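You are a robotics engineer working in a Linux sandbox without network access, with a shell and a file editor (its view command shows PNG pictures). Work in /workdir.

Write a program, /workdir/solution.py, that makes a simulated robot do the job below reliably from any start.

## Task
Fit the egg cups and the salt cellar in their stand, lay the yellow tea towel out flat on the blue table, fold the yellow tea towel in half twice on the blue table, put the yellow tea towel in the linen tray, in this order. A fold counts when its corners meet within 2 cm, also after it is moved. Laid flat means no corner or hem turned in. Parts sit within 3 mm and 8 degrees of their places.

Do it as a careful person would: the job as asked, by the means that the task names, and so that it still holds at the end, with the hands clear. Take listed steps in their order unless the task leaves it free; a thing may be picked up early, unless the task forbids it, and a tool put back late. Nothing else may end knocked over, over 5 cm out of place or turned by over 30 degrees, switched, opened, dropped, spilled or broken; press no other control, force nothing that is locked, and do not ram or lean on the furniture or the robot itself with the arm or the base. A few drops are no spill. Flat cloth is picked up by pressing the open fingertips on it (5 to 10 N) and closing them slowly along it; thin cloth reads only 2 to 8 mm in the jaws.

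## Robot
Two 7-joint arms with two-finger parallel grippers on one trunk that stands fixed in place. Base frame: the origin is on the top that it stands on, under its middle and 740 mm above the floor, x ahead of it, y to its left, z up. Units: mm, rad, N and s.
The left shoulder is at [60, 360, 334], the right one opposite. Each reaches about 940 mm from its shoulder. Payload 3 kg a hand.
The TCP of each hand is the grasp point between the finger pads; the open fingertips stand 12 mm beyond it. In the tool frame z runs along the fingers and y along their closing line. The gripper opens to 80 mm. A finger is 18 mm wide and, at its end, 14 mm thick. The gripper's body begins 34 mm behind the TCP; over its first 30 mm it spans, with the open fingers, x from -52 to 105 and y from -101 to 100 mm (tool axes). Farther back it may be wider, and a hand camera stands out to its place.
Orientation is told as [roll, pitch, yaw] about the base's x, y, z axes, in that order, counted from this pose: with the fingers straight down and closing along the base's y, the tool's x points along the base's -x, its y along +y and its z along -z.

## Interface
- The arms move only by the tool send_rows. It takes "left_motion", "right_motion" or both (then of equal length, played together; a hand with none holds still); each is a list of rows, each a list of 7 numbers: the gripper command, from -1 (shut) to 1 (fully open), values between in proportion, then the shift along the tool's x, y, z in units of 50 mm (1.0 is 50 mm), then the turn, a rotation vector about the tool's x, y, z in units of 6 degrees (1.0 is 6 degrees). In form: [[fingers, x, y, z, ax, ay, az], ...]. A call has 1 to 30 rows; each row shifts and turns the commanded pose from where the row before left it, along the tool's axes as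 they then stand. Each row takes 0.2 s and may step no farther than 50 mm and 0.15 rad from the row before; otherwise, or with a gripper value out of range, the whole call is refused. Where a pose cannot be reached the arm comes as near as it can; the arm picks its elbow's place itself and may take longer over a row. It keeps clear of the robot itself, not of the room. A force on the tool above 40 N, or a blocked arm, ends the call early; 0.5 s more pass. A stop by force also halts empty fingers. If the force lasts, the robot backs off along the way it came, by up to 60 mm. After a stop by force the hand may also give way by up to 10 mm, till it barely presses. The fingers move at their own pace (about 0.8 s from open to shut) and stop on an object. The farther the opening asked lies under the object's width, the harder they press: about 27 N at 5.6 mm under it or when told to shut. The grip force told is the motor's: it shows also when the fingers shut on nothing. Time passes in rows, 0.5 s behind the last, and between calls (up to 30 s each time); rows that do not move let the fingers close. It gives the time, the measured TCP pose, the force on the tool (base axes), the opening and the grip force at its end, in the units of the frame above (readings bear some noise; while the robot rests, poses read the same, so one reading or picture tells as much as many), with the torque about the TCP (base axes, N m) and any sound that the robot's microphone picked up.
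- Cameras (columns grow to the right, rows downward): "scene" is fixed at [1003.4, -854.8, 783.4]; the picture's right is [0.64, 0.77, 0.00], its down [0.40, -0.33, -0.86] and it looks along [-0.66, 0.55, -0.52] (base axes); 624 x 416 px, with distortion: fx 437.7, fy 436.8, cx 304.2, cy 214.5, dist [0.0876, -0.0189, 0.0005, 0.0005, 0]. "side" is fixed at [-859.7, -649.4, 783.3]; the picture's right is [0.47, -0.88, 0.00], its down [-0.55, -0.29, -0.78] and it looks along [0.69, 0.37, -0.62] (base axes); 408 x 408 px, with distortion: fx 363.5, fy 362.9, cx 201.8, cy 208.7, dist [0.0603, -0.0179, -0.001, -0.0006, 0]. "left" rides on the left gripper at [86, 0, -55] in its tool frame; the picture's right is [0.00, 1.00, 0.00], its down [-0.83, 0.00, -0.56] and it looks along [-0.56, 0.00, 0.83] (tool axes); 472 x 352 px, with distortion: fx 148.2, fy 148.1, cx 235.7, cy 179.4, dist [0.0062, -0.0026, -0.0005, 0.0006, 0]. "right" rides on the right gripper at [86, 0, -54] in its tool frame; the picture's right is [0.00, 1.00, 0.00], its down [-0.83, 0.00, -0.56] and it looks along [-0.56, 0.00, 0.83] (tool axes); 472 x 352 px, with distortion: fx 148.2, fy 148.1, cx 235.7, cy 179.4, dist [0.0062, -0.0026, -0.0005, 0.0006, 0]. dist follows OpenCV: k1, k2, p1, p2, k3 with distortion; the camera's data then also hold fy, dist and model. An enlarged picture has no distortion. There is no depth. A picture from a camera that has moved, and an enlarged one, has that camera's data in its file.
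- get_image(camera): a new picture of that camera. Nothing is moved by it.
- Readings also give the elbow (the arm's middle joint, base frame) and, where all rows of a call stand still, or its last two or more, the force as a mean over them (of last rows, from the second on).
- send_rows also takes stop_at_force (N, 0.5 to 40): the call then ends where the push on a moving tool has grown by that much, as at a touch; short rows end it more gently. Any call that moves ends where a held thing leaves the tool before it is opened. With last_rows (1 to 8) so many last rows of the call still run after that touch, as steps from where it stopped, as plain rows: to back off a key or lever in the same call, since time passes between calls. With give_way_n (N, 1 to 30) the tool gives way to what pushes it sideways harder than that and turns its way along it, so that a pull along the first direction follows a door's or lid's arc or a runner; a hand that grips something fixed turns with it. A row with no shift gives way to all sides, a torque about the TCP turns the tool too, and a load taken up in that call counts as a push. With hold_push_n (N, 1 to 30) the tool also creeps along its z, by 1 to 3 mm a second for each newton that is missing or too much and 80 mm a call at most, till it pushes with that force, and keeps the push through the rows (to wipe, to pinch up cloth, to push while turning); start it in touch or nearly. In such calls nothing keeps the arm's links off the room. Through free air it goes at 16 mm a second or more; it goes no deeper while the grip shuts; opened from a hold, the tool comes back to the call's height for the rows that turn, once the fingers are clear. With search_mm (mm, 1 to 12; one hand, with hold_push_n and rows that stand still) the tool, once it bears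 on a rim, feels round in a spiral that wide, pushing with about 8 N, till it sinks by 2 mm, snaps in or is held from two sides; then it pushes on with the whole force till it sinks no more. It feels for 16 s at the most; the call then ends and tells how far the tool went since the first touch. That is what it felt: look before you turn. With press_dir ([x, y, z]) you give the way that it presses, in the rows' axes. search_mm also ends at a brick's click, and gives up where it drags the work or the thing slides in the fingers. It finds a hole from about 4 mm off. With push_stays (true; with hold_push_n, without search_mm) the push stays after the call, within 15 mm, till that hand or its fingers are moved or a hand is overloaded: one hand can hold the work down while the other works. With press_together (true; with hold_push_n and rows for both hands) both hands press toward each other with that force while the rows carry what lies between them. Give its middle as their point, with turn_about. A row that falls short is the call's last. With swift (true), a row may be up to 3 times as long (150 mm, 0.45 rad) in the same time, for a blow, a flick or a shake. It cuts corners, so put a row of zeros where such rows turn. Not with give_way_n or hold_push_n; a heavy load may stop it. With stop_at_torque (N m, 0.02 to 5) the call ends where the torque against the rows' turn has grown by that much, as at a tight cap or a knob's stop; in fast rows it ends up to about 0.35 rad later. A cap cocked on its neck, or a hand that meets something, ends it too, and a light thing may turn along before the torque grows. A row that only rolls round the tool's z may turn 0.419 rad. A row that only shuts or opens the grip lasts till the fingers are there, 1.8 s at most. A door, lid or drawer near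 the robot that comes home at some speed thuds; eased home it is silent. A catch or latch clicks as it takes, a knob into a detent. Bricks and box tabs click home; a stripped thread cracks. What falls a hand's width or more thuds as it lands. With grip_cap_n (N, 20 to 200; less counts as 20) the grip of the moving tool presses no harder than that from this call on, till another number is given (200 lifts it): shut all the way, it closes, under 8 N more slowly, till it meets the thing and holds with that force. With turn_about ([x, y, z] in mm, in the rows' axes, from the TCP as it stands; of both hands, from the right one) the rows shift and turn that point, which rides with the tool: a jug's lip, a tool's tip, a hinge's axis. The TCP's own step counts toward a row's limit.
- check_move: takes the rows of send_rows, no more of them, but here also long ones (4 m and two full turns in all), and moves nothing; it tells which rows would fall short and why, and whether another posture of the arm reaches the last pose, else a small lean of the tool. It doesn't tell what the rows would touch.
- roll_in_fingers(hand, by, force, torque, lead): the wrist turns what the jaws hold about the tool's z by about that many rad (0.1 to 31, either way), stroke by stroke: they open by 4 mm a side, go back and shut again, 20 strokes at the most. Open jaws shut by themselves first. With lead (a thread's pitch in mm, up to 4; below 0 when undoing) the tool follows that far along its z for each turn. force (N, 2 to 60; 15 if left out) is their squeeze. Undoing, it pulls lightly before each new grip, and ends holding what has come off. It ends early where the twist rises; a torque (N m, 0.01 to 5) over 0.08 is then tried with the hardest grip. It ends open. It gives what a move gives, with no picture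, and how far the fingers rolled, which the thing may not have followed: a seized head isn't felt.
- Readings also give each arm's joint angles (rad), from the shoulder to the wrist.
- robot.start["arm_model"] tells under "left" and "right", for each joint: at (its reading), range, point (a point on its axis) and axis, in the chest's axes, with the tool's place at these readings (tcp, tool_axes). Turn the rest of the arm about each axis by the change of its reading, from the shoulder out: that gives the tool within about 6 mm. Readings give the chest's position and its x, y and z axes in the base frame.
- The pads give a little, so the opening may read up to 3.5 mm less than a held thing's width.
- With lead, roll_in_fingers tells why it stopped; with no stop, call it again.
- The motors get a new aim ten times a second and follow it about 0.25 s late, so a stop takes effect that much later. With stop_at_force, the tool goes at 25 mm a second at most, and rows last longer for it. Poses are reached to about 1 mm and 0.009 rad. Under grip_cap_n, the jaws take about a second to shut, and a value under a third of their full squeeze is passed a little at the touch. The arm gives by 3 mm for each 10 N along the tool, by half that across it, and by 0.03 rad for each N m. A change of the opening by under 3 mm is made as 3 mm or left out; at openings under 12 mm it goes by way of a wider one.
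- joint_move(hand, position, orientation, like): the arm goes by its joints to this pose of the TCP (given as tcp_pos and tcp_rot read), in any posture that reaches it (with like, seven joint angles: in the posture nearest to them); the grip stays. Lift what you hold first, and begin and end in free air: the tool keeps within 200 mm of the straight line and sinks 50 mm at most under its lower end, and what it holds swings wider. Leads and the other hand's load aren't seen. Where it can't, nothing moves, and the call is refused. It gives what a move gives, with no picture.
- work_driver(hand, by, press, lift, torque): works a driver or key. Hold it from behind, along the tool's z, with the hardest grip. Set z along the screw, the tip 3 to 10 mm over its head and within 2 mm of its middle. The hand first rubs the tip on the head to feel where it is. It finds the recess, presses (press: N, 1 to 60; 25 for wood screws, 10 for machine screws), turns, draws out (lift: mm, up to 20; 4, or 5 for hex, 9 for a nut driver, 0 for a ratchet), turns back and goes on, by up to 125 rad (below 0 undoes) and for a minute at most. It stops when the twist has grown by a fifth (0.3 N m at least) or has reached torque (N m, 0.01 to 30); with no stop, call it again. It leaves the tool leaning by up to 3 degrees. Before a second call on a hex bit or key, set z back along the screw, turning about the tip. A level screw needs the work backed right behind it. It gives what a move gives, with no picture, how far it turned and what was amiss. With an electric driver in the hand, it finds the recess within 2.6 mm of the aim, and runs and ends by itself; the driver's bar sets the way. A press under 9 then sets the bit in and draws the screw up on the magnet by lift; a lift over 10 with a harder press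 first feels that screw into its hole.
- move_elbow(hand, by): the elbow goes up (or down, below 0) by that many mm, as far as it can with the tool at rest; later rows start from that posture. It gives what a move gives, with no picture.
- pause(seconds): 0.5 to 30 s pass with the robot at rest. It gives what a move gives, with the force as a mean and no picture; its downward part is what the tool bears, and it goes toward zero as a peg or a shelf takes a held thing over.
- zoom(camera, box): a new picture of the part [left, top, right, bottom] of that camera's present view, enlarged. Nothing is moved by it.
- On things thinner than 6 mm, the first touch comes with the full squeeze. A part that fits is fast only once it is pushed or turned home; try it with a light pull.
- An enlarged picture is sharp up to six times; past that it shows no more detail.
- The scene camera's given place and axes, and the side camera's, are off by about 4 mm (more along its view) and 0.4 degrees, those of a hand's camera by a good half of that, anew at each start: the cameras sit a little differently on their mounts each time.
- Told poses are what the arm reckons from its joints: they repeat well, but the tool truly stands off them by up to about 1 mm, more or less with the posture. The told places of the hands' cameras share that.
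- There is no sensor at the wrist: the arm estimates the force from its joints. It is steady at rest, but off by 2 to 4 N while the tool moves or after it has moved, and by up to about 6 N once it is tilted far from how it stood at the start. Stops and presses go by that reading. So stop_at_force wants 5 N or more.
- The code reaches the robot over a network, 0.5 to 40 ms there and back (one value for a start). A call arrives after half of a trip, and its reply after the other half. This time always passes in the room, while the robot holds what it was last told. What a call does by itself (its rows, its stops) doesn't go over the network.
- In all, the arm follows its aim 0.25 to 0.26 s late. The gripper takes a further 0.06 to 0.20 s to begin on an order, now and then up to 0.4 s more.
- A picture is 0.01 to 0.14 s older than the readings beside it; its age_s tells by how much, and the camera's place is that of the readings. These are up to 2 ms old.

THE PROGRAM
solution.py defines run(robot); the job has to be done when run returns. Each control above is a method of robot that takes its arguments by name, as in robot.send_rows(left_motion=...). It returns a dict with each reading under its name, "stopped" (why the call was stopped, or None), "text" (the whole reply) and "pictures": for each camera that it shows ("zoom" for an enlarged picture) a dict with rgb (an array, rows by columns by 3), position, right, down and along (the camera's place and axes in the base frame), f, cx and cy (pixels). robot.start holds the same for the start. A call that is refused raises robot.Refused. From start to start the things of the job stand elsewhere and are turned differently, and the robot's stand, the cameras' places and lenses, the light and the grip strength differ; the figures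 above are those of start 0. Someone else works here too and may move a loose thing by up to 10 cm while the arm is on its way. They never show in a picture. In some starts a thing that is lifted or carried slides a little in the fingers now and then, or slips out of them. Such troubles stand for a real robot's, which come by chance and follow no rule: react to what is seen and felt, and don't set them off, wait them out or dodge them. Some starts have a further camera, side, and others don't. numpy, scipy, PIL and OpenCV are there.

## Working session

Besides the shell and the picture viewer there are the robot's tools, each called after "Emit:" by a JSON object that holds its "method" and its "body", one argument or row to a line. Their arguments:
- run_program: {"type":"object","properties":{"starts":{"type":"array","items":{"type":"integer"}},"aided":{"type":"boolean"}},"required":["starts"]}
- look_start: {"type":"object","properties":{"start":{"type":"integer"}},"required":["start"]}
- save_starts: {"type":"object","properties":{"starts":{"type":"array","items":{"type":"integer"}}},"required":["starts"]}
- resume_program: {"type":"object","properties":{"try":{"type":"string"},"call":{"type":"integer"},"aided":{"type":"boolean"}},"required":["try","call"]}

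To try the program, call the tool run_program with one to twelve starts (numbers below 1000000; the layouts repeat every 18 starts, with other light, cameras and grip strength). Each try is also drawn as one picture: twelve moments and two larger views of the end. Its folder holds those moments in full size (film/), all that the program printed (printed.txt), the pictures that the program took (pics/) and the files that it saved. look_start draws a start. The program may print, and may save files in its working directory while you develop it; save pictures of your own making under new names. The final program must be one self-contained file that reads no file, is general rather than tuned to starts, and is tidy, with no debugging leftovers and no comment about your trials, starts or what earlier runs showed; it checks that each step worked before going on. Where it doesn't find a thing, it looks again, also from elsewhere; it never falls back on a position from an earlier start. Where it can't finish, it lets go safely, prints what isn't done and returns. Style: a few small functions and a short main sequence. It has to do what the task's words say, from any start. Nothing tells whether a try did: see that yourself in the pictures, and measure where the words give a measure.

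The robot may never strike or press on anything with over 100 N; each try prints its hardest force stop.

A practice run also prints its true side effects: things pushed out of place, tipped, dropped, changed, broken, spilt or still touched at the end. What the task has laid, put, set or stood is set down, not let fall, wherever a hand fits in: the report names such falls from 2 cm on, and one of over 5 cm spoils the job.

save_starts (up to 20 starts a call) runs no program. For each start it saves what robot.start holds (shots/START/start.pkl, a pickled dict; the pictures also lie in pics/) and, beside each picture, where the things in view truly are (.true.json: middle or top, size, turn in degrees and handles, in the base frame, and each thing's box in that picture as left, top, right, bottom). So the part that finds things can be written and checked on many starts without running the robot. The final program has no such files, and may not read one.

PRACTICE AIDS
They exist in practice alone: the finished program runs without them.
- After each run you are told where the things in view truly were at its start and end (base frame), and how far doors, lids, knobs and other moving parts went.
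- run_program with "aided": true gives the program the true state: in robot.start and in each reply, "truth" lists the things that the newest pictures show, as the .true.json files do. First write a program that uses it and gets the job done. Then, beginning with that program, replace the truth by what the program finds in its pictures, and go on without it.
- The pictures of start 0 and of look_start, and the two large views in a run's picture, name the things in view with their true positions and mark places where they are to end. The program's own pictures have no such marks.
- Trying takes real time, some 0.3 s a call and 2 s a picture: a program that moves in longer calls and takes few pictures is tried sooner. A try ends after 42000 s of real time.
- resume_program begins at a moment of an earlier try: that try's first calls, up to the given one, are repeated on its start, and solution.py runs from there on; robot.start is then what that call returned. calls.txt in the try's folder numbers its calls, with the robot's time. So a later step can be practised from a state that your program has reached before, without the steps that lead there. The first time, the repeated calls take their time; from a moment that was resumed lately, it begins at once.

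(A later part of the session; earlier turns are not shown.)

```bash
cd /workdir/dev; cat parts/c_vision.py parts/d_table.py parts/e1_reach.py parts/f1_tray.py
```

```text
# ---------------------------------------------------------------- pictures

CAMERA_PLACE = np.array([86.0, 0.0, -55.0])
CAMERA_AXES = np.array([[0.0, 1.0, 0.0], [-0.83, 0.0, -0.56], [-0.56, 0.0, 0.83]])


class View:
    """A picture, as brightness, warmth (red over blue) and yellowness (green over the two), all logarithmic."""

    def __init__(self, picture, state, hand=None):
        self.position = np.array(picture["position"], float)
        self.axes = np.array([picture[key] for key in ("right", "down", "along")], float)
        self.matrix = np.array([picture["f"], picture.get("fy", picture["f"]), picture["cx"], picture["cy"]])
        self.dist = np.array(picture.get("dist", np.zeros(5)), float)
        red, green, blue = np.moveaxis(np.log(picture["rgb"] + np.float32(6)), -1, 0)
        self.colour = np.dstack([(red + green + blue) / 3, red - blue, 2 * green - red - blue]).astype(np.float32)
        self.size = np.array(red.shape[::-1])
        self.nearness = self.hiding(state, hand)

    def pixels(self, points):
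        local = (np.asarray(points, float) - self.position) @ self.axes.T
        flat = local[..., :2] / np.maximum(local[..., 2:], 1e-3)
        r2 = np.minimum(dot(flat, flat), 6.0)
        return flat * (1 + self.dist[0] * r2 + self.dist[1] * r2 ** 2) * self.matrix[:2] + self.matrix[2:]

    def hiding(self, state, hand):
        """For each pixel, one over the distance of the arm or the mast that it shows."""
        balls = [arm_balls(h, state[h + "_joint angles"])[:-len(HAND_BALLS) - 2 if h == hand else None] for h in HANDS]
        balls = np.vstack(balls + [MAST_BALLS] + [foot_balls(h) for h in HANDS])
        grid = np.dstack(np.meshgrid(*[np.arange(0, n, 4.0) + 1.5 for n in self.size]))
        rays = unit(lifted((grid - self.matrix[2:]) / self.matrix[:2], 1.0) @ self.axes)
        way = balls[:, :3] - self.position
        hits = rays @ way.T > np.sqrt(np.maximum(length(way) ** 2 - balls[:, 3] ** 2, 1.0))
        nearness = (hits / np.maximum(length(way) - balls[:, 3] / 2, 1.0)).max(-1)
        if hand:
            x, y, z = np.moveaxis(rays @ Rotation.from_euler("xyz", state[hand + "_tcp_rot"]).as_matrix() @ DOWN, -1, 0)
            nearness[(-x > 1.05 * z) & (abs(y) < -0.8 * x) | (-x > 2.0 * z)] = 1.0
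        return cv2.resize(nearness.astype(np.float32), tuple(self.size), interpolation=cv2.INTER_LINEAR)

    def sample(self, points):
        """The colours at a grid of points, and which of them can be seen."""
        at = np.clip(self.pixels(points), -9, 9999).astype(np.float32).reshape(len(points), -1, 2)
        colour = cv2.remap(self.colour, at, None, cv2.INTER_LINEAR, borderMode=cv2.BORDER_REPLICATE)
        nearness = cv2.remap(self.nearness, at, None, cv2.INTER_LINEAR, borderValue=1.0).reshape(points.shape[:-1])
        return colour.reshape(points.shape), nearness * length(points - self.position) < 1


def zoomed(rig, camera, pixels, size):
    """A picture that is enlarged to those pixels of a camera's view."""
    pixels = np.clip(pixels, 0, size)
    half = np.clip(size * max(np.ptp(pixels, axis=0) / size) / 2 + size / 100, size / 12, size / 2)
    middle = np.clip((pixels.min(0) + pixels.max(0)) / 2, half, size - half)
    picture = rig.call("zoom", camera=camera, box=np.r_[middle - half, middle + half].round().tolist())["pictures"]["zoom"]
    return View(picture, rig.state, camera if camera in HANDS else None)


def look(rig, hand, points=None):
    """A picture by a hand's camera: whole, or enlarged to the given points."""
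    if points is None:
        return View(rig.call("get_image", camera=hand)["pictures"][hand], rig.state, hand)
    lens, tool = rig.robot.start["pictures"][hand], rig.measured(hand)
    local = ((points - tool[:3]) @ axes_of(tool) - CAMERA_PLACE) @ CAMERA_AXES.T
    pixels = local[:, :2] / np.maximum(local[:, 2:], 1.0) * lens["f"] + [lens["cx"], lens["cy"]]
    return zoomed(rig, hand, pixels, np.array(lens["rgb"].shape[1::-1]))


def fixed_views(rig, points):
    """Pictures by the cameras that are fixed in the room, enlarged to the given points."""
    views = []
    for camera in set(rig.robot.start["pictures"]) - set(HANDS):
        lens = View(rig.robot.start["pictures"][camera], rig.state)
        views.append(zoomed(rig, camera, lens.pixels(points), lens.size))
    return views


def inside(points, centre, angle, half):
    """How far points lie inside a rectangle."""
    return (half - abs(turned(points - centre, -angle))).min(-1)


class Box:
    """A rectangular thing: its half sides, the heights of its rim, and whether it is warmer than what is round it."""

    def __init__(self, half, heights, warm):
        self.half, self.heights, self.sign = np.array(half), heights, 1.0 if warm else -1.0
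        self.step = self.half.min() / 16
        self.normals = np.repeat([(1.0, 0.0), (0.0, 1.0), (-1.0, 0.0), (0.0, -1.0)], 30, axis=0)
        self.outline = (self.normals + across(self.normals) * np.tile(np.linspace(-0.85, 0.85, 30), 4)[:, None]) * self.half

    def edges(self, views, centre, angle, width):
        """How plainly its edges show at that place, and what share of them is in view."""
        points, normals = centre + turned(self.outline, angle), turned(self.normals, angle)
        probes = points[:, None] + normals[:, None] * width * np.array([-1.5, -1, -0.5, 0.5, 1, 1.5])[:, None]
        total, counts = 0.0, 0
        for view in views:
            facing = dot(view.position[:2] - points, normals) > 0
            colour, seen = view.sample(lifted(probes, np.where(facing, *self.heights)))
            total += (seen.all(1) * np.tanh(self.sign * (colour[:, :3, 1] - colour[:, 3:, 1]).mean(1) / 0.6)).sum()
            counts += seen.all(1)
        return total / max(counts.sum(), 40), (counts > 0).mean()

    def fit(self, views, centre, angle):
        """Its middle and its turn, from a near guess, and how plainly it shows there."""
        size = self.half.mean()
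        place = np.r_[centre, angle * size]
        for width in self.step * np.array([1.2, 0.35]):
            place = optimize.minimize(
                lambda v: -self.edges(views, v[:2], v[2] / size, width)[0], place, method="Nelder-Mead",
                options={"initial_simplex": place + np.eye(4, 3) * width, "xatol": width / 20, "fatol": 1e-3}).x
        plain, share = self.edges(views, place[:2], place[2] / size, self.step)
        return place[:2], place[2] / size, plain * min(1.0, share / 0.5)

    def find(self, views, allowed):
        """Like fit, without a guess. allowed tells at which points, and with which turn, its middle may be."""
        grid = lattice((-800, -1100), (1300, 1100), self.step)
        samples = [view.sample(lifted(grid, self.heights[1])) for view in views]
        warmth = sum(seen * np.clip((colour[..., 1] - 0.15) / 0.2, -1, 1) for colour, seen in samples)
        warmth = (self.sign * warmth / np.sqrt(np.maximum(sum(seen for _, seen in samples), 1))).astype(np.float32)
        reach = (int(length(self.half) / self.step) + 5) * self.step
        patch = lattice((-reach, -reach), (reach + 1, reach + 1), self.step)
        found = []
        for angle in np.radians(np.arange(-90, 90 if np.ptp(self.half) else 0, 4.0)):
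            depth = inside(patch, 0.0, angle, self.half) / self.step
            kernel = np.select([depth > 3, depth > -3], [0.25, np.clip(2 * depth, -1, 1)]).astype(np.float32)
            score = np.where(allowed(grid, angle), cv2.filter2D(warmth, -1, kernel, borderType=cv2.BORDER_CONSTANT), -np.inf)
            found.append((score.max(), *grid.reshape(-1, 2)[score.argmax()], angle))
        _, x, y, angle = max(found)
        return self.fit(views, (x, y), angle)


# ---------------------------------------------------------------- the table

TABLE_HALF = np.array([375.0, 625.0])
TRAY_HALF = np.array([162.5, 117.5])
TABLE = Box(TABLE_HALF, (-25.0, 0.0), False)
TRAY = Box(TRAY_HALF, (12.0, 30.0), True)
STAND = Box((66.0, 66.0), (0.0, 16.0), True)


def tip_drop(p):
    """How far the fingertips stand under the TCP."""
    return 12 * np.cos(length(p[..., 4:])) + 9 * np.sin(abs(dot(p[..., 4:], heading(p[..., 3]))[..., 0]))


def strain(hand, poses):
    """By how much poses leave the arm too folded, too stretched, or with its elbow far behind the shoulder."""
    along = axes_of(poses)[..., 2]
    flange = poses[..., :3] - HAND * along - SHOULDER[hand]
    wrist = flange - WRIST * unit(flange - dot(flange, along) * along)
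    span = length(wrist)
    bend = np.arccos(np.clip((span ** 2 + 327 ** 2 - 393 ** 2) / (654 * span), -1, 1))
    elbow = 327 * np.cos(np.arctan2(wrist[..., 2], length(wrist[..., :2])) + bend)
    return np.maximum(0, np.maximum(236 - span, span - 675)) + np.maximum(0, -110 - elbow)


class Table:
    """The blue table, with a frame of its own: x toward its front edge, y along it to the left."""

    def __init__(self, centre, angle):
        self.centre, self.angle = np.asarray(centre, float), angle
        self.obstacles = MAST_BALLS
        self.tray = self.stand = None
        self.eased = 0.0

    @property
    def axes(self):
        return np.array([heading(self.angle), across(heading(self.angle))])

    def set_front(self, left, right):
        """Moves the frame a little, so that the front edge goes through two of its points."""
        middle, way = self.at((left + right) / 2), (left - right) @ self.axes
        self.angle = angle_of(-across(way))
        self.centre = middle - np.array([TABLE_HALF[0], (left[1] + right[1]) / 2]) @ self.axes

    def at(self, xy):
        return self.centre + np.asarray(xy, float) @ self.axes

    def of(self, point):
        return (np.asarray(point, float)[..., :2] - self.centre) @ self.axes.T

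    def pose(self, hand, xy, z, yaw, free=False):
        """A pose that leans no more than the arm needs: along its heading or, if free, along the arm."""
        xy = self.at(xy)
        yaw = wrist_yaw(hand, xy, yaw + self.angle)
        leans = np.arange(-0.62 - min(z, 200) / 500, 0.36 + min(z, 400) / 450, 0.02).round(2)
        leans = np.r_[0.0, leans]
        poses = np.tile(pose(xy, z, yaw), (len(leans), 1))
        poses[:, 4:] = leans[:, None] * heading(bearing(hand, xy) if free else yaw)
        crowding = np.maximum(0, 8 - gap(hand_balls(poses[:, :3], axes_of(poses)), self.obstacles))
        return poses[np.argmin(strain(hand, poses) + 3 * crowding + 10 * abs(leans))]

    def pair(self, centre, span, z, turn=0.0):
        """Poses of the hands face to face: side by side, or after a quarter turn with the left one nearer."""
        way = heading(np.pi / 2 + turn) * span / 2
        poses = {h: self.pose(h, centre + SIDE[h] * way, z, turn - SIDE[h] * np.pi / 2, z > 100) for h in HANDS}
        return {h: p if span > 260 or p[4:].any() else np.r_[p[:4], 0.08 * heading(p[3])] for h, p in poses.items()}


def find_table(rig):
    """The table, on which both arms stand, and the tray on it."""
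    views = [View(picture, rig.state, name if name in HANDS else None) for name, picture in rig.robot.start["pictures"].items()]
    centre, angle, _ = TABLE.find(views, lambda grid, angle: np.minimum(
        *[inside(SHOULDER[h][:2], grid, angle, TABLE_HALF) for h in HANDS]) > 20)
    table = Table(centre, angle)
    centre, angle, _ = TRAY.find(views, lambda grid, _: inside(table.of(grid), 0, 0, TABLE_HALF) > 100)
    table.tray = table.of(centre), wrap(angle - table.angle, 0, np.pi)
    return table


def follow(rig, pairs, step=48.0):
    rig.go({h: [pair[h] for pair in pairs] for h in pairs[0]}, step)


def lift(rig, table, hands, z, step=48.0):
    """Takes hands straight up, if they are lower than that."""
    low = [h for h in hands if rig.aim[h][2] < z - 1]
    poses = {h: table.pose(h, table.of(rig.aim[h]), z, rig.aim[h][3] - table.angle) for h in low}
    if low:
        rig.go({h: [np.r_[p[:3], rig.aim[h][3], p[4:]]] for h, p in poses.items()}, step)


def swing(rig, hand, goal, radius, z):
    """Takes a hand to a pose on an arc round its own foot."""
    start = rig.aim[hand]
    first, last = bearing(hand, start), bearing(hand, goal)
    shares = np.linspace(0, 1, int(abs(last - first) / 0.45) + 2)[1:-1]
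    lean = np.clip((z - 450) / 550, 0, 0.55)
    arc = [pose(SHOULDER[hand][:2] + heading(b) * radius, z, start[3] + (goal[3] - start[3]) * k, heading(b) * lean)
           for k, b in zip(shares, first + (last - first) * shares)]
    rig.go({hand: arc + [goal]})
    rig.raise_elbows([hand])


def top_view(views, points):
    """The colours at a grid of points, each from the views that look down on it most steeply, less the table's."""
    total, weights = 0.0, 1e-12
    for view in views:
        colour, seen = view.sample(points)
        if seen.sum() > 50:
            bare = seen & (colour[..., 1] < np.percentile(colour[seen, 1], 15) + 0.1)
            weight = seen * unit(view.position - points)[..., 2] ** 12
            total, weights = total + weight[..., None] * (colour - np.median(colour[bare], axis=0)), weights + weight
    return (total / np.atleast_3d(weights) + np.zeros(points.shape)).astype(np.float32), weights > 1e-9


def disc(radius):
    return cv2.getStructuringElement(cv2.MORPH_ELLIPSE, (2 * radius + 1, 2 * radius + 1))


def main_part(mask, weights):
    """The connected part of a mask that has the most weight, with its holes filled."""
    labels, count = ndimage.label(mask)
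    if not count:
        return mask > 0
    return ndimage.binary_fill_holes(labels == 1 + np.argmax(ndimage.sum(weights, labels, range(1, count + 1))))


# ---------------------------------------------------------------- finding ways for an arm

YAWS = np.radians(np.arange(0, 360, 15.0))
RESTS = {"left": ((130.0, 380.0), 400.0, -np.pi / 2), "right": ((-30.0, -850.0), 460.0, -2.0)}


def joints_of(rig, hand):
    return np.array(rig.state[hand + "_joint angles"])


def awkwardness(joints):
    """A cost for postures that are twisted or near the ends of the joints' ranges."""
    room = np.minimum(joints - JOINT_LOW, JOINT_HIGH - joints)
    return 4 * abs(joints[..., 2]) + 2 * abs(joints[..., 4]) + 300 * (np.maximum(0, 0.3 - room) ** 2).sum(-1)


class Space:
    """The room that one arm has, with the other one in a given posture and with things on the table."""

    def __init__(self, table, hand, other_joints, things=()):
        self.table, self.hand = table, hand
        self.feet = np.vstack([foot_balls(h) for h in HANDS] + [(*SHOULDER[h][:2], 60.0, 98.0) for h in HANDS])
        other = arm_balls(OTHER[hand], other_joints) + [0, 0, 0, 26]
        self.fixed = np.vstack([table.obstacles, other, *things])

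    def clearance(self, joints, floor=0.0):
        """How near the arm comes, in these postures, to anything; the walls behind the table included."""
        balls = arm_balls(self.hand, joints)
        walls = ((TABLE_HALF + [110, 45] - self.table.of(balls) * [-1, 1]).min(-1) - balls[..., 3]).min(-1)
        top = (balls[..., :-4, 2] - balls[..., :-4, 3]).min(-1) - floor
        return np.min([gap(balls[..., 2:, :], self.fixed), gap(balls[..., 9:, :], self.feet), walls, top,
                       gap(balls[..., 11:, :], balls[..., :4, :])], axis=0)

    def best_postures(self, ways):
        """For each list of poses: the best posture for the first, from which the others can follow, and its cost."""
        last_joint = np.linspace(JOINT_LOW[6] + 0.1, JOINT_HIGH[6] - 0.1, max(56, 1500 // len(ways)))
        joints = postures(self.hand, ways, last_joint).swapaxes(1, 2)
        able = ((joints > JOINT_LOW + 0.05) & (joints < JOINT_HIGH - 0.05)).all((2, 3)) & (abs(joints[..., 2]) < 1.2).all(2)
        costs = np.full(able.shape, np.inf)
        crowding = np.maximum(0, 24 - self.clearance(joints[able])) ** 2 / 10
        costs[able] = (awkwardness(joints[able]) + crowding).max(-1)
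        return joints[np.arange(len(ways)), costs.argmin(-1), 0], costs.min(-1)

    def over(self, xy, z, yaw):
        """A posture with the hand pointing down over a point of the table's frame, and its cost."""
        joints, costs = self.best_postures(np.array([[pose(self.table.at(xy), z, y)] for y in YAWS]))
        best = np.argmin(costs + 8 * abs(wrap(YAWS - yaw - self.table.angle)))
        return joints[best], costs[best]

    def way(self, start, goal, attempt=0):
        """Postures that lead from one to another with the hand high, pointing down and clear of everything; or None."""
        ends = np.array([start, goal])
        places, rooms = links(self.hand, ends)[0], self.clearance(ends, 45.0)

        def free(first, second, count=14):
            joints = np.linspace(first, second, count)
            tcp, axes, _ = links(self.hand, joints)
            wanted = np.minimum(22, (rooms - 4 + length(tcp[..., None, :] - places) / 8).min(-1))
            high = tcp[..., 2] > np.minimum(155, (places[:, 2] - 6 + length(tcp[..., None, :] - places) / 12).min(-1))
            return ((self.clearance(joints, 45.0) > wanted) & (axes[..., 2, 2] < -0.5) & high).all(0)

        if not attempt and free(start, goal, 30):
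            return [goal]
        random = np.random.default_rng(attempt)
        for spread in (0.4, 0.7, 1.0):
            vias = start + (goal - start) * random.uniform(-0.1, 1.1, (1200, 1))
            vias += random.normal(size=vias.shape) * [1, 1, 0.7, 1, 0.7, 1, 1] * random.uniform(0.2, 1, (1200, 1)) * spread
            vias = np.clip(vias, JOINT_LOW + 0.1, JOINT_HIGH - 0.1)
            vias = vias[free(vias, vias, 1)][:250]
            pairs = itertools.product(vias[free(start, vias)][:60], vias[free(vias, goal)][:60])
            for first, second in sorted(pairs, key=lambda w: length(np.diff([start, *w, goal], axis=0)).sum())[:300]:
                if free(first, second, 20) and free(start, first, 30) and free(second, goal, 30):
                    return [first, second, goal][int(np.array_equal(first, second)):]
        return None


def present_space(rig, table, hand):
    return Space(table, hand, joints_of(rig, OTHER[hand]))


def step_to(rig, hand, joints, splits=2):
    """Takes an arm to a posture by its joints, in several legs if need be. Tells whether it got there."""
    tcp, axes, _ = links(hand, joints)
    angles = Rotation.from_matrix(axes @ DOWN).as_euler("xyz")
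    try:
        reply = rig.call("joint_move", hand=hand, position=tcp.tolist(), orientation=angles.tolist(), like=joints.tolist())
    except Trouble:
        halfway = (joints_of(rig, hand) + joints) / 2
        return splits > 0 and step_to(rig, hand, halfway, splits - 1) and step_to(rig, hand, joints, splits - 1)
    rig.aim[hand] = rig.measured(hand, bearing(hand, tcp) - 0.785 * SIDE[hand])
    return length(rig.aim[hand][:3] - tcp) < 10


def travel(rig, table, hand, goal):
    """Takes an arm to a posture. Tells whether there was a way."""
    for attempt in range(3):
        way = present_space(rig, table, hand).way(joints_of(rig, hand), goal, attempt)
        if way is None or all(step_to(rig, hand, joints) for joints in way):
            return way is not None
    return False


def hover(rig, table, hand, xy, z, yaw):
    """Takes a hand, pointing down, over a point of the table's frame. Tells whether there was room for it."""
    joints, cost = present_space(rig, table, hand).over(xy, z, yaw)
    return cost < 20 and travel(rig, table, hand, joints)


def straighten(rig, table, hand):
    """Brings an arm whose elbow has wandered back into its best posture."""
    if abs(joints_of(rig, hand)[2]) > 0.3:
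        joints, costs = present_space(rig, table, hand).best_postures(rig.aim[hand][None, None])
        if costs[0] < 60:
            travel(rig, table, hand, joints[0])


def rest_posture(table, hand):
    return Space(table, hand, np.zeros(7)).over(*RESTS[hand])[0]


def rest(rig, table, hand):
    """Takes an arm out of the other's way."""
    goal = rest_posture(table, hand)
    for _ in range(3):
        if length(joints_of(rig, hand) - goal) < 0.2 or travel(rig, table, hand, goal):
            return
        rig.move({hand: [shifted(rig.aim[hand], *(-40 * axes_of(rig.aim[hand])[:, 2]))]})
    raise Trouble(f"the {hand} arm finds no way to its rest")


def pitched(xy, z, yaw, pitch):
    return pose(xy, z, yaw, pitch * heading(yaw))


# ---------------------------------------------------------------- moving the tray

TRAY_ASIDE = np.array([180.0, 508.0, 0.0])
TRAY_FLOOR = 5.0


def see_tray(rig, table):
    """Looks down on the tray, from further places if it is not where it was."""
    centre, angle = table.tray
    for spot in (centre, (150.0, 380.0), (150.0, 150.0)):
        if hover(rig, table, "left", np.maximum(spot, (120, 0)), 350, -np.pi / 2):
            view = look(rig, "left", square(table.at(spot), 260, 15))
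            found = TRAY.fit([view], table.at(centre), angle + table.angle)
            if found[2] < 0.6:
                found = TRAY.find([view], lambda grid, _: length(table.of(grid) - centre) < 170)
            if found[2] > 0.4:
                table.tray = table.of(found[0]), wrap(found[1] - table.angle, angle, np.pi)
                return view
    raise Trouble("the tray is not to be seen")


def rim_poses(table, places):
    """The left hand's poses on the rim of a long side while the tray goes through places: x, y and turn."""
    options = []
    for turn, pitch, along in itertools.product((0.0, np.pi), (0.0, 0.15, -0.2, -0.4), (0.0, 40.0, 80.0)):
        points = table.at([place[:2] + turned((along, -113.0), place[2]) for place in places])
        yaws = places[:, 2] + table.angle + turn
        middles = bearing("left", points) - 0.785
        yaws = yaws + 2 * np.pi * np.round((middles - yaws).mean() / (2 * np.pi))
        poses = np.array([pitched(point, 29.0, yaw, pitch) for point, yaw in zip(points, yaws)])
        crowding = 45 - gap(hand_balls(poses[:, :3], axes_of(poses)), np.vstack([MAST_BALLS, foot_balls("left")]))
        cost = strain("left", poses) + np.maximum(0, crowding) + 200 * np.maximum(0, abs(yaws - middles) - 2.4)
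        options.append((cost.max() + 20 * abs(pitch) + along / 10, poses))
    return min(options, key=lambda option: option[0])[1]


def slide_tray(rig, table, *places):
    """Takes the tray by its rim and slides it through places, as often as it takes to get it to the last one."""
    hand = "left"
    rest(rig, table, "right")
    for _ in range(5):
        see_tray(rig, table)
        miss = np.r_[table.tray] - places[-1]
        if length(miss[:2]) < 15 and abs(miss[2]) < 0.08:
            return
        places = places if length(miss[:2]) > 60 else places[-1:]
        corners = np.array([np.r_[table.tray], *places])
        way = np.vstack([np.linspace(a, b, 4, endpoint=False) for a, b in zip(corners, corners[1:])] + [corners[-1]])
        poses = rim_poses(table, way)
        joints, costs = present_space(rig, table, hand).best_postures(shifted(poses[0], dz=100)[None, None])
        if not np.isfinite(costs[0]) or not travel(rig, table, hand, joints[0]):
            break
        poses[:, 3] += wrap(poses[0, 3], rig.aim[hand][3]) - poses[0, 3]
        rig.opening[hand] = 32.0
        rig.go({hand: [shifted(poses[0], dz=23)]}, step=18.0)
        if not rig.move({hand: [poses[0]]}, stop_at_force=10.0):
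            rig.grip([hand], 0.0)
            if rig.holds(hand):
                rig.move({hand: list(poses[1:])}, step=16.0)
                table.tray = (way[k := length(poses - rig.aim[hand]).argmin(), :2], way[k, 2])
            rig.aim[hand] = rig.measured(hand)
            rig.grip([hand], 20.0)
        rig.rise([hand], 130, step=26.0)
    raise Trouble("the tray cannot be brought to its place")
```

```bash
cd /workdir/dev; cat parts/f2_towel.py
```

```text
# ---------------------------------------------------------------- seeing the towel

TOWEL = np.array([351.0, 511.0])
FRONT, MIDDLE = TABLE_HALF[0], 100.0
EDGE_BLUR = 4.5
# Whether the towel is taken by its far corners, and whether it is then laid inward; the two together turn it over.
RELAYS = 2 * [(True, False), (False, True)] + [(True, True)] + 2 * [(True, False), (False, True)]


class Patch:
    """The points of the table's frame that the towel covers. Corners go: near left, far left, far right, near right."""

    def __init__(self, grid, mask, colour):
        self.points = grid[mask]
        self.area = mask.sum() * (grid[1, 0, 0] - grid[0, 0, 0]) ** 2
        if self.area < 1500:
            raise Trouble("the towel is not to be seen")
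        rim = mask & ~ndimage.binary_erosion(mask)
        kernel = disc(int(36 / (grid[1, 0, 0] - grid[0, 0, 0]))).astype(np.float32)
        cover = cv2.filter2D(mask.astype(np.float32), -1, kernel / kernel.sum(), borderType=cv2.BORDER_CONSTANT)
        self.edge, self.angles = grid[rim], 2 * np.pi * cover[rim]
        self.tips = np.array([self.farthest(way) for way in QUARTERS])
        self.turn = angle_of(across(self.tips[2:].sum(0) - self.tips[:2].sum(0)))
        self.corners = np.array([self.corner(tip, way) for tip, way in zip(self.tips, QUARTERS)])
        self.near, self.far = self.corners[[0, 3]].mean(0), self.corners[[1, 2]].mean(0)
        slope = np.dot(np.dstack(np.gradient(ndimage.gaussian_filter(colour[..., 1], 1)))[mask], [1, 1j])
        self.weave = slope ** 4 / np.maximum(abs(slope), 1e-6) ** 2

    def farthest(self, way, sharpness=0.0, foot=None):
        """The end that lies farthest along a way, with a gain for being pointed; given an arm's foot, within its reach."""
        beyond = 0.0 if foot is None else np.maximum(0, abs(length(self.edge - foot) - 470) - 280)
        return self.edge[np.argmax(self.edge @ unit(way) - sharpness * self.angles - 3 * beyond)]

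    def corner(self, tip, way):
        """Where the two edges beside a tip would meet."""
        local = turned(self.edge - tip, -self.turn) * way
        beside = (local > -20) & (abs(local[:, ::-1] + 55) < 30)
        return tip + turned(way * (local * beside).sum(0) / np.maximum(beside.sum(0), 1), self.turn)

    def inward(self, tip):
        return unit(self.points[length(self.points - tip) < 50].mean(0) - tip)

    def brink(self, point, inward):
        """Where the line along which a way leads in through a point crosses the edge."""
        beside = self.edge[abs((self.edge - point) @ across(inward)) < 10] - point
        return point + inward * np.percentile((beside @ inward)[beside @ inward < 40], 50)

    def checks(self, point):
        """The way that the checks run round a point, as a complex number of four times that angle."""
        return np.exp(1j * np.angle(self.weave[length(self.points - point) < 42].sum()))

    def misfit(self, size):
        """How far the corners lie from those of such a rectangle."""
        corners, ideal = self.corners - self.corners.mean(0), QUARTERS * size / 2
        turn = np.arctan2((across(ideal) * corners).sum(), (ideal * corners).sum())
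        return length(turned(ideal, turn) - corners).max()

    def is_flat(self):
        sides = length(self.corners - np.roll(self.corners, 1, axis=0))
        whole = length(self.tips - self.corners).max() < 9.5 and (sides > np.tile(TOWEL[::-1], 2) - 12).all()
        return whole and self.area > 0.95 * TOWEL.prod() and self.misfit(TOWEL) < 9 and self.tips[:, 0].max() < FRONT - 4


def towel_in(views, table):
    grid = lattice((-160, -330), (FRONT - 1, 560), 2.0)
    colour, seen = top_view(views, lifted(table.at(grid), 3.0))
    free = seen & (inside(grid, *table.tray, TRAY_HALF) < -5) & (inside(table.at(grid), *table.stand, STAND.half) < -8)
    yellow = (free & (colour[..., 1] > 0.6) & (colour[..., 2] > 0.25)).astype(np.uint8)
    cloth = (free & (colour[..., 1] > 0.25)).astype(np.uint8) & cv2.dilate(yellow, disc(14))
    return Patch(grid, main_part(cv2.morphologyEx(cloth, cv2.MORPH_OPEN, disc(1)), yellow), colour)


def front_edge(view, table):
    """A point of the table's front edge, from where a view shows it bare; or None."""
    grid = lattice((FRONT - 26, -260), (FRONT + 26, 460), 1.0)[:, ::6]
    colour, seen = view.sample(lifted(table.at(grid)))
    grid, warmth = grid[:, seen.all(0)], colour[:, seen.all(0), 1]
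    inner, outer = warmth[:6].mean(0), warmth[-6:].mean(0)
    bare = (inner < inner.min(initial=0.1) + 0.15) & (outer > inner + 0.35)
    if bare.sum() > 6:
        widths = np.clip((outer - warmth)[:, bare] / (outer - inner)[bare], 0, 1).sum(0)
        return np.median(grid[0, bare] + np.outer(widths - EDGE_BLUR, (1, 0)), axis=0)
    return None


def towel_on_table(rig, table, hands=HANDS):
    """The towel, as those hands see it from where they are."""
    views = []
    for h in hands:
        y = table.of(rig.aim[h])[1]
        field = [(x, y + SIDE[h] * dy) for x in (-110, 400) for dy in (-215 if len(hands) > 1 else -290, 150)]
        views.append(look(rig, h, lifted(table.at(field))))
        views[-1].position[:2] -= turned(rig.camera_error[h], rig.aim[h][3])
    points = [point for point in (front_edge(view, table) for view in views) if point is not None]
    if len(points) == 2 and points[0][1] - points[1][1] > 300:
        table.set_front(*points)
    return towel_in(views, table)


def check_cameras(rig, table):
    """Finds how far off the hands' cameras see the towel under them, from two looks with a quarter turn between."""
    first = dict(rig.aim)
    windows = {h: lifted(lattice(p[:2] - 60, p[:2] + 60, 1.0), 3.0) for h, p in first.items()}

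    def checks():
        return {h: look(rig, h, w[::20, ::20].reshape(-1, 3)).sample(w)[0][..., 1].copy() for h, w in windows.items()}

    before = checks()
    rig.go({h: [table.pose(h, table.of(p), p[2], p[3] - table.angle + np.pi / 2)] for h, p in first.items()})
    for h, after in checks().items():
        match = cv2.matchTemplate(after, before[h][14:-14, 14:-14], cv2.TM_CCOEFF_NORMED)
        weights = np.maximum(0, match - match.max() + 0.02)
        shift = turned(np.array(ndimage.center_of_mass(weights)) - 14, -first[h][3])
        if match.max() > 0.7:
            rig.camera_error[h] = -(shift + across(shift)) / 2
    rig.go({h: [p] for h, p in first.items()})


def survey(rig, table, hands=HANDS, middle=MIDDLE):
    """Looks down on the towel from over its two ends."""
    lift(rig, table, hands, 130)
    goals = {h: table.pose(h, (190, middle + 215 * SIDE[h]), 300, -SIDE[h] * np.pi / 2) for h in hands}
    for h in hands:
        if length(rig.aim[h][:2] - goals[h][:2]) > 450 or length(rig.aim[h][4:]) > 0.3:
            hover(rig, table, h, table.of(goals[h]), 300, -SIDE[h] * np.pi / 2)
    rig.go({h: [goal] for h, goal in goals.items()})
    rig.raise_elbows(hands)
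    for h in hands:
        straighten(rig, table, h)
    return towel_on_table(rig, table, hands)


def towel_in_heap(rig, table):
    """The towel as the right hand sees it beside the table."""
    grid = lattice((-400, -1300), (420, -450), 3.0)
    colour, seen = look(rig, "right").sample(lifted(table.at(grid), 6.0))
    colour = colour - np.median(colour[seen], axis=0) * [0, 1, 1]
    yellow = (seen & (colour[..., 1] > 0.05) & (colour[..., 2] > 0.2)).astype(np.uint8)
    yellow = cv2.morphologyEx(yellow, cv2.MORPH_OPEN, disc(1))
    return Patch(grid, main_part(cv2.morphologyEx(yellow, cv2.MORPH_CLOSE, disc(6)), yellow), colour)


# ---------------------------------------------------------------- handling the towel

def pinch(rig, table, spots, opening, layers=1, roll=0.0, sweep=0.0, wary=False):
    """Presses the open fingertips on the cloth, closes them slowly and lifts it a little. Tells which hands missed.

    Each hand has a spot: its point, and the way along which it closes. With roll, the finger that this way
    points from is the lower one; with sweep, the other one does that much more of the closing. Fingers that have
    shut while rubbing on the table often hold feebly, and are shut anew just above it.
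    """
    poses, above, drift = {}, {}, {}
    for h, (point, way) in spots.items():
        yaw = wrap(angle_of(way) + np.pi / 2, rig.aim[h][3] - table.angle, np.pi)
        poses[h], above[h] = table.pose(h, point, 15, yaw), [table.pose(h, point, 100, yaw)]
        poses[h][2] = tip_drop(poses[h]) + 3.0 + 1.2 * layers
        poses[h][4:] += roll * way @ table.axes
        drift[h] = lifted(sweep / 2 * way @ table.axes)
        rig.opening[h] = opening
    rig.go(above)
    rig.raise_elbows(poses)
    if wary:
        rig.move({h: [p] for h, p in poses.items()}, stop_at_force=10.0)
    else:
        rig.go({h: [shifted(p, dz=25)] for h, p in poses.items()}, step=20.0)
        rig.move({h: [p] for h, p in poses.items()}, step=6.0)
    for depth in (2.3, 1.2, 0.6):
        rig.press(poses, depth)
        if not rig.jaws({h: [*np.linspace(rig.opening[h], min(rig.opening[h], 12), 7)[1:], 0, 0] for h in poses}, drift):
            break
    rig.opening.update(dict.fromkeys(poses, 0.0))
    rig.rise(poses, 3)
    for _ in range(2):
        slack = [h for h in poses if rig.width(h) > 1.2 and not rig.holds(h, 12.0)]
        if slack:
            rig.jaws({h: [rig.width(h) + 4.5] for h in slack})
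            rig.grip(slack, 0.0)
    rig.rise(poses, 39)
    return [h for h in poses if not rig.holds(h, 2.8)]


def pinch_tip(rig, table, hand, patch, tip, depth, wish):
    """Takes a pointed end of the towel by one of its two hems, with the hand's heading as near to a wish as may be."""
    inward, angle = patch.inward(tip), patch.angles[length(patch.edge - tip).argmin()]
    point = np.minimum(tip + depth * inward, (FRONT - 12, table.tray[0][1] - TRAY_HALF[1] - 48))
    yaws = [angle_of(inward) + side * angle / 2 + back for side in (-1, 1) for back in (0, np.pi)]
    yaw = min(yaws, key=lambda y: strain(hand, table.pose(hand, point, 15, y)) + abs(wrap(y - wish)))
    way = across(heading(yaw)) * np.sign(across(heading(yaw)) @ inward)
    rig.opening[hand] = 50.0
    rig.go({hand: [table.pose(hand, point, 130, yaw)]})
    return not pinch(rig, table, {hand: (point, way)}, 50.0, roll=0.025)


def take_tip(rig, table, hand, way, middle, patch=None, toward=None):
    """Takes the end of the towel that lies farthest along a way, a little deeper after each miss."""
    for depth in (24.0, 28.0, 33.0, 39.0):
        patch = patch or survey(rig, table, [hand], middle)
        tip = patch.farthest(way, 22.0, table.of(SHOULDER[hand]))
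        if pinch_tip(rig, table, hand, patch, tip, depth, -SIDE[hand] * np.pi / 2 if toward is None else angle_of(toward - tip)):
            return
        let_go(rig, table, [hand])
        patch = None
    raise Trouble("a corner of the towel cannot be picked up")


def hold(rig, table):
    """The middle, the span and the turn of the line between the hands."""
    left, right = table.of(rig.aim["left"]), table.of(rig.aim["right"])
    return (left + right) / 2, length(left - right), wrap(angle_of(left - right) - np.pi / 2)


def check_hold(rig, hands=HANDS):
    if not all(rig.holds(h) for h in hands):
        raise Trouble("the towel slipped out of the fingers")


def stretch(rig, table, most):
    """Draws the hands apart till the towel is taut. Tells their span."""
    centre, span, turn = hold(rig, table)
    z = rig.aim["left"][2]
    rig.move({h: [p] for h, p in table.pair(centre, span + 10, z, turn).items()}, step=3.0)
    rig.move({h: [p] for h, p in table.pair(centre, most, z, turn).items()}, step=10.0, stop_at_force=6.0)
    check_hold(rig)
    return hold(rig, table)[1]


def lay(rig, table, span, profile, y=MIDDLE, step=32.0):
    """Takes the hands, side by side, through a list of x and z."""
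    follow(rig, [table.pair(np.array([x, y]), span, z) for x, z in profile], step)
    check_hold(rig)


def let_go(rig, table, hands=HANDS, opening=40.0, away=(0.0, 0.0)):
    """Lowers the hands that hold the towel, opens them, draws them away and lifts them."""
    held = [h for h in hands if rig.holds(h) and rig.aim[h][2] > 46]
    if held:
        rig.go({h: [np.r_[p[:3], rig.aim[h][3], p[4:]]] for h in held
                for p in [table.pose(h, table.of(rig.aim[h]), 45, rig.aim[h][3] - table.angle)]}, step=30.0)
    rig.grip(hands, opening)
    if any(away):
        rig.shift(hands, *np.array(away) @ table.axes, 15, step=24.0)
    lift(rig, table, hands, 130)


# ---------------------------------------------------------------- laying the towel out

def fetch_towel(rig, table):
    """Takes the towel from its heap, by the end that is nearest to the blue table, and draws it onto that."""
    hand = "right"
    foot = table.of(SHOULDER[hand])
    for attempt in range(6):
        spot = np.array([20.0 - 60 * (attempt % 3), -830.0])
        if not hover(rig, table, hand, spot, 330, angle_of(spot - foot)):
            continue
        heap = towel_in_heap(rig, table)
        from_middle = heap.edge - heap.points.mean(0)
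        awkward = np.maximum(0, abs(length(heap.edge - foot) - 450) - 220)
        tip = heap.edge[np.argmax(length(from_middle) + 0.6 * from_middle @ unit((1.0, 1.0)) - 3 * awkward)]
        inward = heap.inward(tip)
        point = tip + (24 + 8 * attempt) * inward
        radial = angle_of(point - foot)
        yaw = radial + np.clip(wrap(angle_of(inward) - radial, 0, np.pi), -0.6, 0.6)
        rig.go({hand: [table.pose(hand, point, 170, yaw)]})
        if not pinch(rig, table, {hand: (point, across(heading(yaw)))}, 56.0, layers=2, wary=True) and carry_over(rig, table):
            return let_go(rig, table, [hand], 80.0, (-45.0, 0.0))
        rig.grip([hand], 56.0)
        lift(rig, table, [hand], 200)
    raise Trouble("the towel cannot be picked up")


def carry_over(rig, table):
    """Lifts the towel clear of everything, and draws it over the front edge. Tells whether it came off its heap."""
    hand = "right"
    out, radius = heading(bearing(hand, rig.aim[hand])), length(rig.aim[hand][:2] - SHOULDER[hand][:2])
    lift(rig, table, [hand], 200)
    rig.go({hand: [pose(SHOULDER[hand][:2] + out * r, z, rig.aim[hand][3], out * lean)
                   for r, z, lean in ((max(340, radius - 60), 480, 0.1), (400, 740, 0.5))]})
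    if not rig.holds(hand):
        return False
    rig.raise_elbows([hand])
    swing(rig, hand, table.pose(hand, (FRONT + 45, -70), 700, 1.2, True), 440, 750)
    rig.go({hand: [table.pose(hand, xy, z, 1.2, z > 100) for xy, z in
                   (((FRONT + 55, 120), 450), ((FRONT + 50, 150), 330), ((60, 50), 300), ((25, 40), 130))]}, step=42.0)
    check_hold(rig, [hand])
    return True


def lay_flaps(rig, table, span):
    """Lays the towel down as it hangs between two ends, drawing it in over the front edge to spread its flaps."""
    lay(rig, table, span - 12, [(FRONT + 45, 370), (FRONT + 45, 175), (FRONT - 15, 150), (120, 75), (65, 60)], MIDDLE - 10)
    rig.raise_elbows()


def find_tail(rig, table):
    """The end of the towel that trails from the left hand, or None if it hangs too short for the right one."""
    with contextlib.suppress(Trouble):
        tail = survey(rig, table, ["right"], 235.0)
        if tail.points[:, 1].min() < 215:
            return tail
    return None


def hold_corners(rig, table, patch, way):
    """Gets opposite corners into the hands and tells their span: the hanging towel's lowest point is a corner."""
    for attempt in range(5):
        rig.go({"right": [table.pose("right", (230, -260), 330, np.pi / 2, True)]})
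        take_tip(rig, table, "left", way, 0.0, patch)
        lift(rig, table, ["left"], 150)
        rig.go({"left": [table.pose("left", xy, z, -1.0, True) for xy, z in (((200, 60), 480), ((230, -40), 670))]})
        rig.raise_elbows(["left"])
        rig.go({"left": [table.pose("left", xy, z, -1.0, True) for xy, z in (((235, -50), 610), ((130, 350), 340))]}, 40.0)
        check_hold(rig, ["left"])
        tail = find_tail(rig, table)
        if tail is None:
            rest(rig, table, "right")
            rig.go({"left": [table.pose("left", xy, z, -1.0, True) for xy, z in (((200, -40), 340), ((200, 230), 110))]}, 40.0)
            let_go(rig, table, ["left"])
            patch, way = survey(rig, table), (0.25, -1.0)
            continue
        take_tip(rig, table, "right", (0.25, -1.0), 235.0, tail)
        lift(rig, table, ["right"], 120)
        follow(rig, [table.pair(np.array([190.0, MIDDLE]), 320, 370)])
        rig.raise_elbows()
        span = stretch(rig, table, 580)
        if span > 550:
            return span
        lay_flaps(rig, table, span)
        let_go(rig, table)
        patch, way = survey(rig, table), (1.0, 0.3 - 0.6 * (attempt % 2))
    raise Trouble("two corners of the towel cannot be got")


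def hold_long_edge(rig, table, span):
    """Lays the towel down as it hangs from its diagonal, and takes the upper of its two flaps by the long edge."""
    lay_flaps(rig, table, span)
    patch = towel_in(fixed_views(rig, square(table.at((220, MIDDLE)), 230, 0)), table)
    ways = {h: (0.9, 0.45 * SIDE[h]) for h in HANDS}
    tips = {h: patch.farthest(ways[h], 22.0) for h in HANDS}
    overlap = patch.checks((tips["left"] + tips["right"]) / 2 - [130, 0])
    hand = min(HANDS, key=lambda h: abs(patch.checks(tips[h] - [48, -14 * SIDE[h]]) - overlap))
    let_go(rig, table, [hand])
    take_tip(rig, table, hand, ways[hand], MIDDLE, toward=table.of(rig.aim[OTHER[hand]]))
    check_hold(rig)


def lay_out(rig, table, inward):
    """Lets the towel hang from the long edge between the hands, and lays it down by drawing it along."""
    lift(rig, table, HANDS, 90)
    follow(rig, [table.pair(np.array([200.0, MIDDLE]), min(hold(rig, table)[1], 430), 390)])
    rig.raise_elbows()
    span = stretch(rig, table, 496) - 14
    if span < 405:
        raise Trouble("the hands do not hold the long edge of the towel")
    if inward:
        lay(rig, table, span, [(FRONT + 50, 390), (FRONT + 50, 190), (FRONT - 15, 165), (85, 60), (40, 30), (25, 22)])
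    else:
        lay(rig, table, span, [(0, 390), (-20, 355), (30, 318), (292, 50), (320, 22)])
    rig.grip(HANDS, 30.0)
    rig.rise(HANDS, 30)


def pinch_corners(rig, table, patch, far):
    """Takes the two near or the two far corners. A hand that misses looks again and tries a little farther in."""
    ends = dict(zip(HANDS, (1, 2) if far else (0, 3)))
    along = unit(patch.tips[ends["right"]] - patch.tips[ends["left"]])
    inward, hands = across(along) * (-1 if far else 1), HANDS
    for deeper in (0, 5, 12):
        spots = {h: (patch.tips[ends[h]] + SIDE[h] * along * (14 + deeper) + inward * (21 + deeper), inward) for h in hands}
        rig.go({h: [table.pose(h, spots[h][0], 130, angle_of(along * SIDE[h]))] for h in hands})
        hands = pinch(rig, table, spots, 50.0 + deeper, roll=0.025)
        if not hands:
            return True
        let_go(rig, table, hands)
        patch = survey(rig, table, hands)
    let_go(rig, table)
    return False


def press_corners(rig, table, patch):
    """Strokes down the corners that curl up, from within. Tells whether there were any."""
    curled = length(patch.tips - patch.corners) > 5
    for ends in ((1, 2), (0, 3)):
        paths = {h: [table.pose(h, patch.corners[k] + turned(unit(QUARTERS[k]), patch.turn) * out, 15, -SIDE[h] * np.pi / 2)
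                     for out in (-52, -18, -6)] for h, k in zip(HANDS, ends) if curled[k]}
        for h, path in paths.items():
            rig.opening[h] = 0.0
            for p, z in zip(path, (11, 9, 3.5)):
                p[2] = tip_drop(p) + z
        if paths:
            rig.go({h: [table.pose(h, table.of(path[0]), 100, -SIDE[h] * np.pi / 2)] for h, path in paths.items()})
            rig.go({h: path[:1] for h, path in paths.items()}, step=22.0)
            rig.move({h: path[1:] for h, path in paths.items()}, step=7.0)
            rig.press(paths, 1.2)
            rig.rise(paths, 35)
            rig.opening.update(dict.fromkeys(paths, 40.0))
            lift(rig, table, paths, 130)
    return curled.any()


def flatten(rig, table, patch, way):
    """Lays the towel out flat, however it lies on the table. The edge that trails comes out best, so they take turns."""
    if patch.area < 0.85 * TOWEL.prod() or patch.misfit(TOWEL) > 45:
        hold_long_edge(rig, table, hold_corners(rig, table, patch, way))
        lay_out(rig, table, True)
    patch = survey(rig, table)
    if patch.area > 0.8 * TOWEL.prod():
        check_cameras(rig, table)
        patch = towel_on_table(rig, table)
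    for far, inward in RELAYS:
        if patch.is_flat() or patch.area < 0.8 * TOWEL.prod():
            break
        if pinch_corners(rig, table, patch, far):
            lay_out(rig, table, inward)
        patch = survey(rig, table)
        if not patch.is_flat() and patch.misfit(TOWEL) < 14 and press_corners(rig, table, patch):
            patch = survey(rig, table)
    if not patch.is_flat():
        raise Trouble("the towel does not lie flat")
    return patch


# ---------------------------------------------------------------- folding the towel and putting it away

FOLD_MIDDLE = 28.0
ONCE_FOLDED = np.array([219.0, 357.0])
TWO_LAYERS = 3.4
CLOSING = [70, 60, 50, 40, 30, 20, 12, 0, 0]


def pinch_middle(rig, table, patch):
    """Takes the flat towel by the line that halves it, with the left hand near and the right one far."""
    way, hands = unit(patch.far - patch.near), HANDS
    ends = {"left": patch.brink(patch.near, way), "right": patch.brink(patch.far, -way)}
    follow(rig, [table.pair((patch.near + patch.far) / 2, TOWEL[0] - 28, 200, turn) for turn in (0.4, 0.8, 1.2, 1.57)])
    for inset in (14, 18, 22):
        hands = pinch(rig, table, {h: (ends[h] + SIDE[h] * inset * way, across(way)) for h in hands}, 58.0)
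        if not hands:
            return
        let_go(rig, table, hands, 58.0)
    raise Trouble("the towel cannot be picked up by its middle")


def lay_hanging(rig, table, drop, end):
    """Lifts the towel, which hangs that far, out beyond the front edge and draws it in over that, to that point."""
    centre, span, turn = hold(rig, table)
    follow(rig, [table.pair(centre, span + 2, z, turn) for z in (drop / 2, drop + 45)])
    rig.raise_elbows()
    (x, y), out = end, np.array([FRONT + 55, end[1]])
    follow(rig, [table.pair(centre + (out - centre) * k * k, span + 2, drop + 45, turn * (1 - k))
                 for k in np.linspace(0, 1, 7)[1:]], 40.0)
    rig.raise_elbows()
    check_hold(rig)
    lay(rig, table, span + 2, [(out[0], drop * 0.53), (FRONT - 10, drop * 0.43), (x + 70, 55), (x + 20, 30), (x, 22)], y, 28.0)
    rig.grip(HANDS, 24.0)


def fold_once(rig, table, patch):
    """Folds the flat towel. The fold ends as its near edge, and its open edge stands a little over the table's."""
    pinch_middle(rig, table, patch)
    lay_hanging(rig, table, TOWEL[1] / 2, (FRONT - 205, FOLD_MIDDLE))
    rig.shift(HANDS, *-36 * table.axes[0], 14, step=10.0)
    patch = survey(rig, table, middle=FOLD_MIDDLE + 10)
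    if patch.misfit(ONCE_FOLDED) > 10:
        raise Trouble("the first fold is not true")
    return patch


def edge_pose(table, x, y, z, opening):
    """A pose of the right hand from beyond the front edge, with the tip of its lower finger at that point."""
    xy = table.at((FRONT + x, y))
    p = pose(xy, z, wrist_yaw("right", xy, np.pi / 2 + table.angle), -0.8 * table.axes[0])
    return shifted(p, *axes_of(p) @ [0.0, opening / 2, -12.0])


def grip_edge(rig, table, y):
    """Takes both layers of the edge that stands over, by their faces."""
    hand = "right"
    joints, costs = present_space(rig, table, hand).best_postures(edge_pose(table, 30, y, 90, 80)[None, None])
    if not np.isfinite(costs[0]) or not travel(rig, table, hand, joints[0]):
        raise Trouble("the right arm cannot get to the table's edge")
    rig.opening[hand] = 80.0
    rig.go({hand: [edge_pose(table, 62, y, 15, 80)]})
    rig.go({hand: [edge_pose(table, x, y, -38, 80) for x in (50, 10)]}, step=15.0)
    rig.go({hand: [edge_pose(table, 10, y, 5, 80)]}, step=6.0)
    rig.jaws({hand: CLOSING}, {hand: axes_of(rig.aim[hand])[:, 1] / 2})
    check_hold(rig, [hand])


def fold_again(rig, table, patch):
    """Folds the doubled towel. A pinch would miss its lower layer, so a ridge is first raised in both from the edge."""
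    way, y = unit(patch.far - patch.near), patch.far[1]
    near = patch.brink(patch.near, way) + 13 * way
    rig.go({"right": [table.pose("right", (260, y - 260), 300, np.pi / 2)], "left": [table.pose("left", near, 200, 0.0)]})
    rig.go({"left": [table.pose("left", near, 100, 0.0)]})
    grip_edge(rig, table, y)
    if all(pinch(rig, table, {"left": (near + deeper * way, across(way))}, 58.0, layers=2) for deeper in (0, 4, 8)):
        raise Trouble("the fold cannot be picked up")
    held = rig.aim["left"]
    rig.go({"right": [edge_pose(table, x, y, 37, 0) for x in (2, -25)],
            "left": [pitched(held[:2] + x * table.axes[0], held[2] - 3, held[3], 0.08) for x in (-7, -35)]}, step=12.0)
    rig.grip(["right"], 24.0)
    rig.shift(["right"], *50 * table.axes[0], 8, step=15.0)
    near = table.of(rig.aim["left"])
    way = unit((FRONT - 25, y) - near)
    ridge = table.pair(near + 111 * way, 222, 26, angle_of(way) + np.pi / 2)["right"]
    rig.opening["right"] = 80.0
    rig.go({"right": [edge_pose(table, 30, y, 90, 0), shifted(ridge, *20 * table.axes[0], 54)]})
    rig.go({"right": [ridge]}, step=20.0)
    rig.jaws({"right": CLOSING})
    rig.shift(["right"], dz=25)
    check_hold(rig)
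    if rig.width("right") < TWO_LAYERS:
        raise Trouble("only one layer of the towel is in the fingers")
    lay_hanging(rig, table, TOWEL[0] / 2, (FRONT - 176, MIDDLE - 30))
    rig.rise(HANDS, 30)
    patch = survey(rig, table)
    if patch.misfit(TOWEL / 2) > 10:
        raise Trouble("the second fold is not true")
    return patch


def pinch_fold(rig, table, patch, deeper):
    """Takes the folded towel by the ends of its fold, its near edge: one finger scoops that up against the other."""
    along = unit(patch.corners[3] - patch.corners[0])
    inward = across(along)
    points = {"left": patch.corners[0] + 22 * along, "right": patch.corners[3] - 30 * along}
    spots = {h: (patch.brink(points[h], inward) + (9 + deeper) * inward, inward) for h in HANDS}
    rig.go({h: [table.pose(h, spots[h][0], 130, angle_of(along * SIDE[h]))] for h in HANDS})
    return not pinch(rig, table, spots, 42.0, layers=3, roll=0.09, sweep=-1.0) and rig.width("right") > TWO_LAYERS


def load_tray(rig, table, patch):
    """Brings the tray up behind the folded towel and draws that in over the rim."""
    along = unit(patch.corners[0] - patch.corners[3])
    beside = np.r_[patch.near + across(along) * (TRAY_HALF[1] + 46), angle_of(along)]
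    slide_tray(rig, table, (145.0, 420.0, 0.1), (135.0, 415.0, np.pi / 2), (65.0, 380.0, np.pi / 2), beside)
    for deeper in (0, 3, -2, 6):
        patch = survey(rig, table)
        if patch.misfit(TOWEL / 2) > 12:
            raise Trouble("the towel is no longer folded true")
        if pinch_fold(rig, table, patch, deeper):
            break
        let_go(rig, table, opening=24.0)
    check_hold(rig)
    centre, angle = table.tray
    span = hold(rig, table)[1] + 2
    follow(rig, [table.pair(centre + turned((-6.0, inward), angle), span, z, angle - np.pi / 2)
                 for inward, z in ((-145, 75), (-80, 85), (20, 70), (60, 45), (76, 28))], 20.0)
    check_hold(rig)
    rig.grip(HANDS, 24.0)
    rig.rise(HANDS, 100)


def towel_in_tray(rig, table):
    """The points in and round the tray where the towel's yellow shows."""
    rest(rig, table, "right")
    view = see_tray(rig, table)
    grid = table.tray[0] + turned(lattice(-TRAY_HALF - 60, TRAY_HALF + 60, 2.0), table.tray[1])
    colour, seen = top_view([view], lifted(table.at(grid), 14.0))
    yellow = cv2.morphologyEx((seen & (colour[..., 1] > 0.6) & (colour[..., 2] > 0.5)).astype(np.uint8), cv2.MORPH_OPEN, disc(2))
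    return grid[yellow > 0]


def check_tray(rig, table):
    depths = inside(towel_in_tray(rig, table), *table.tray, TRAY_HALF)
    if (depths > 0).sum() < 1500 or (depths < 4).sum() > 60:
        raise Trouble("the towel does not lie within the tray")


def empty_tray(rig, table):
    """Draws the towel out of the tray, if it is there, and leaves it on the table."""
    for _ in range(3):
        points = towel_in_tray(rig, table)
        points = points[inside(points, *table.tray, TRAY_HALF) > 35]
        if len(points) < 100:
            return
        point = nearest(points, points.mean(0))
        rig.go({"left": [table.pose("left", point, 170, -np.pi / 2)]})
        if not pinch(rig, table, {"left": (point, np.array([1.0, 0.0]))}, 50.0, layers=6, wary=True):
            rig.go({"left": [table.pose("left", xy, z, -np.pi / 2, True) for xy, z in ((point, 480), ((290, -60), 480), ((290, -60), 130))]})
        let_go(rig, table, ["left"])
```

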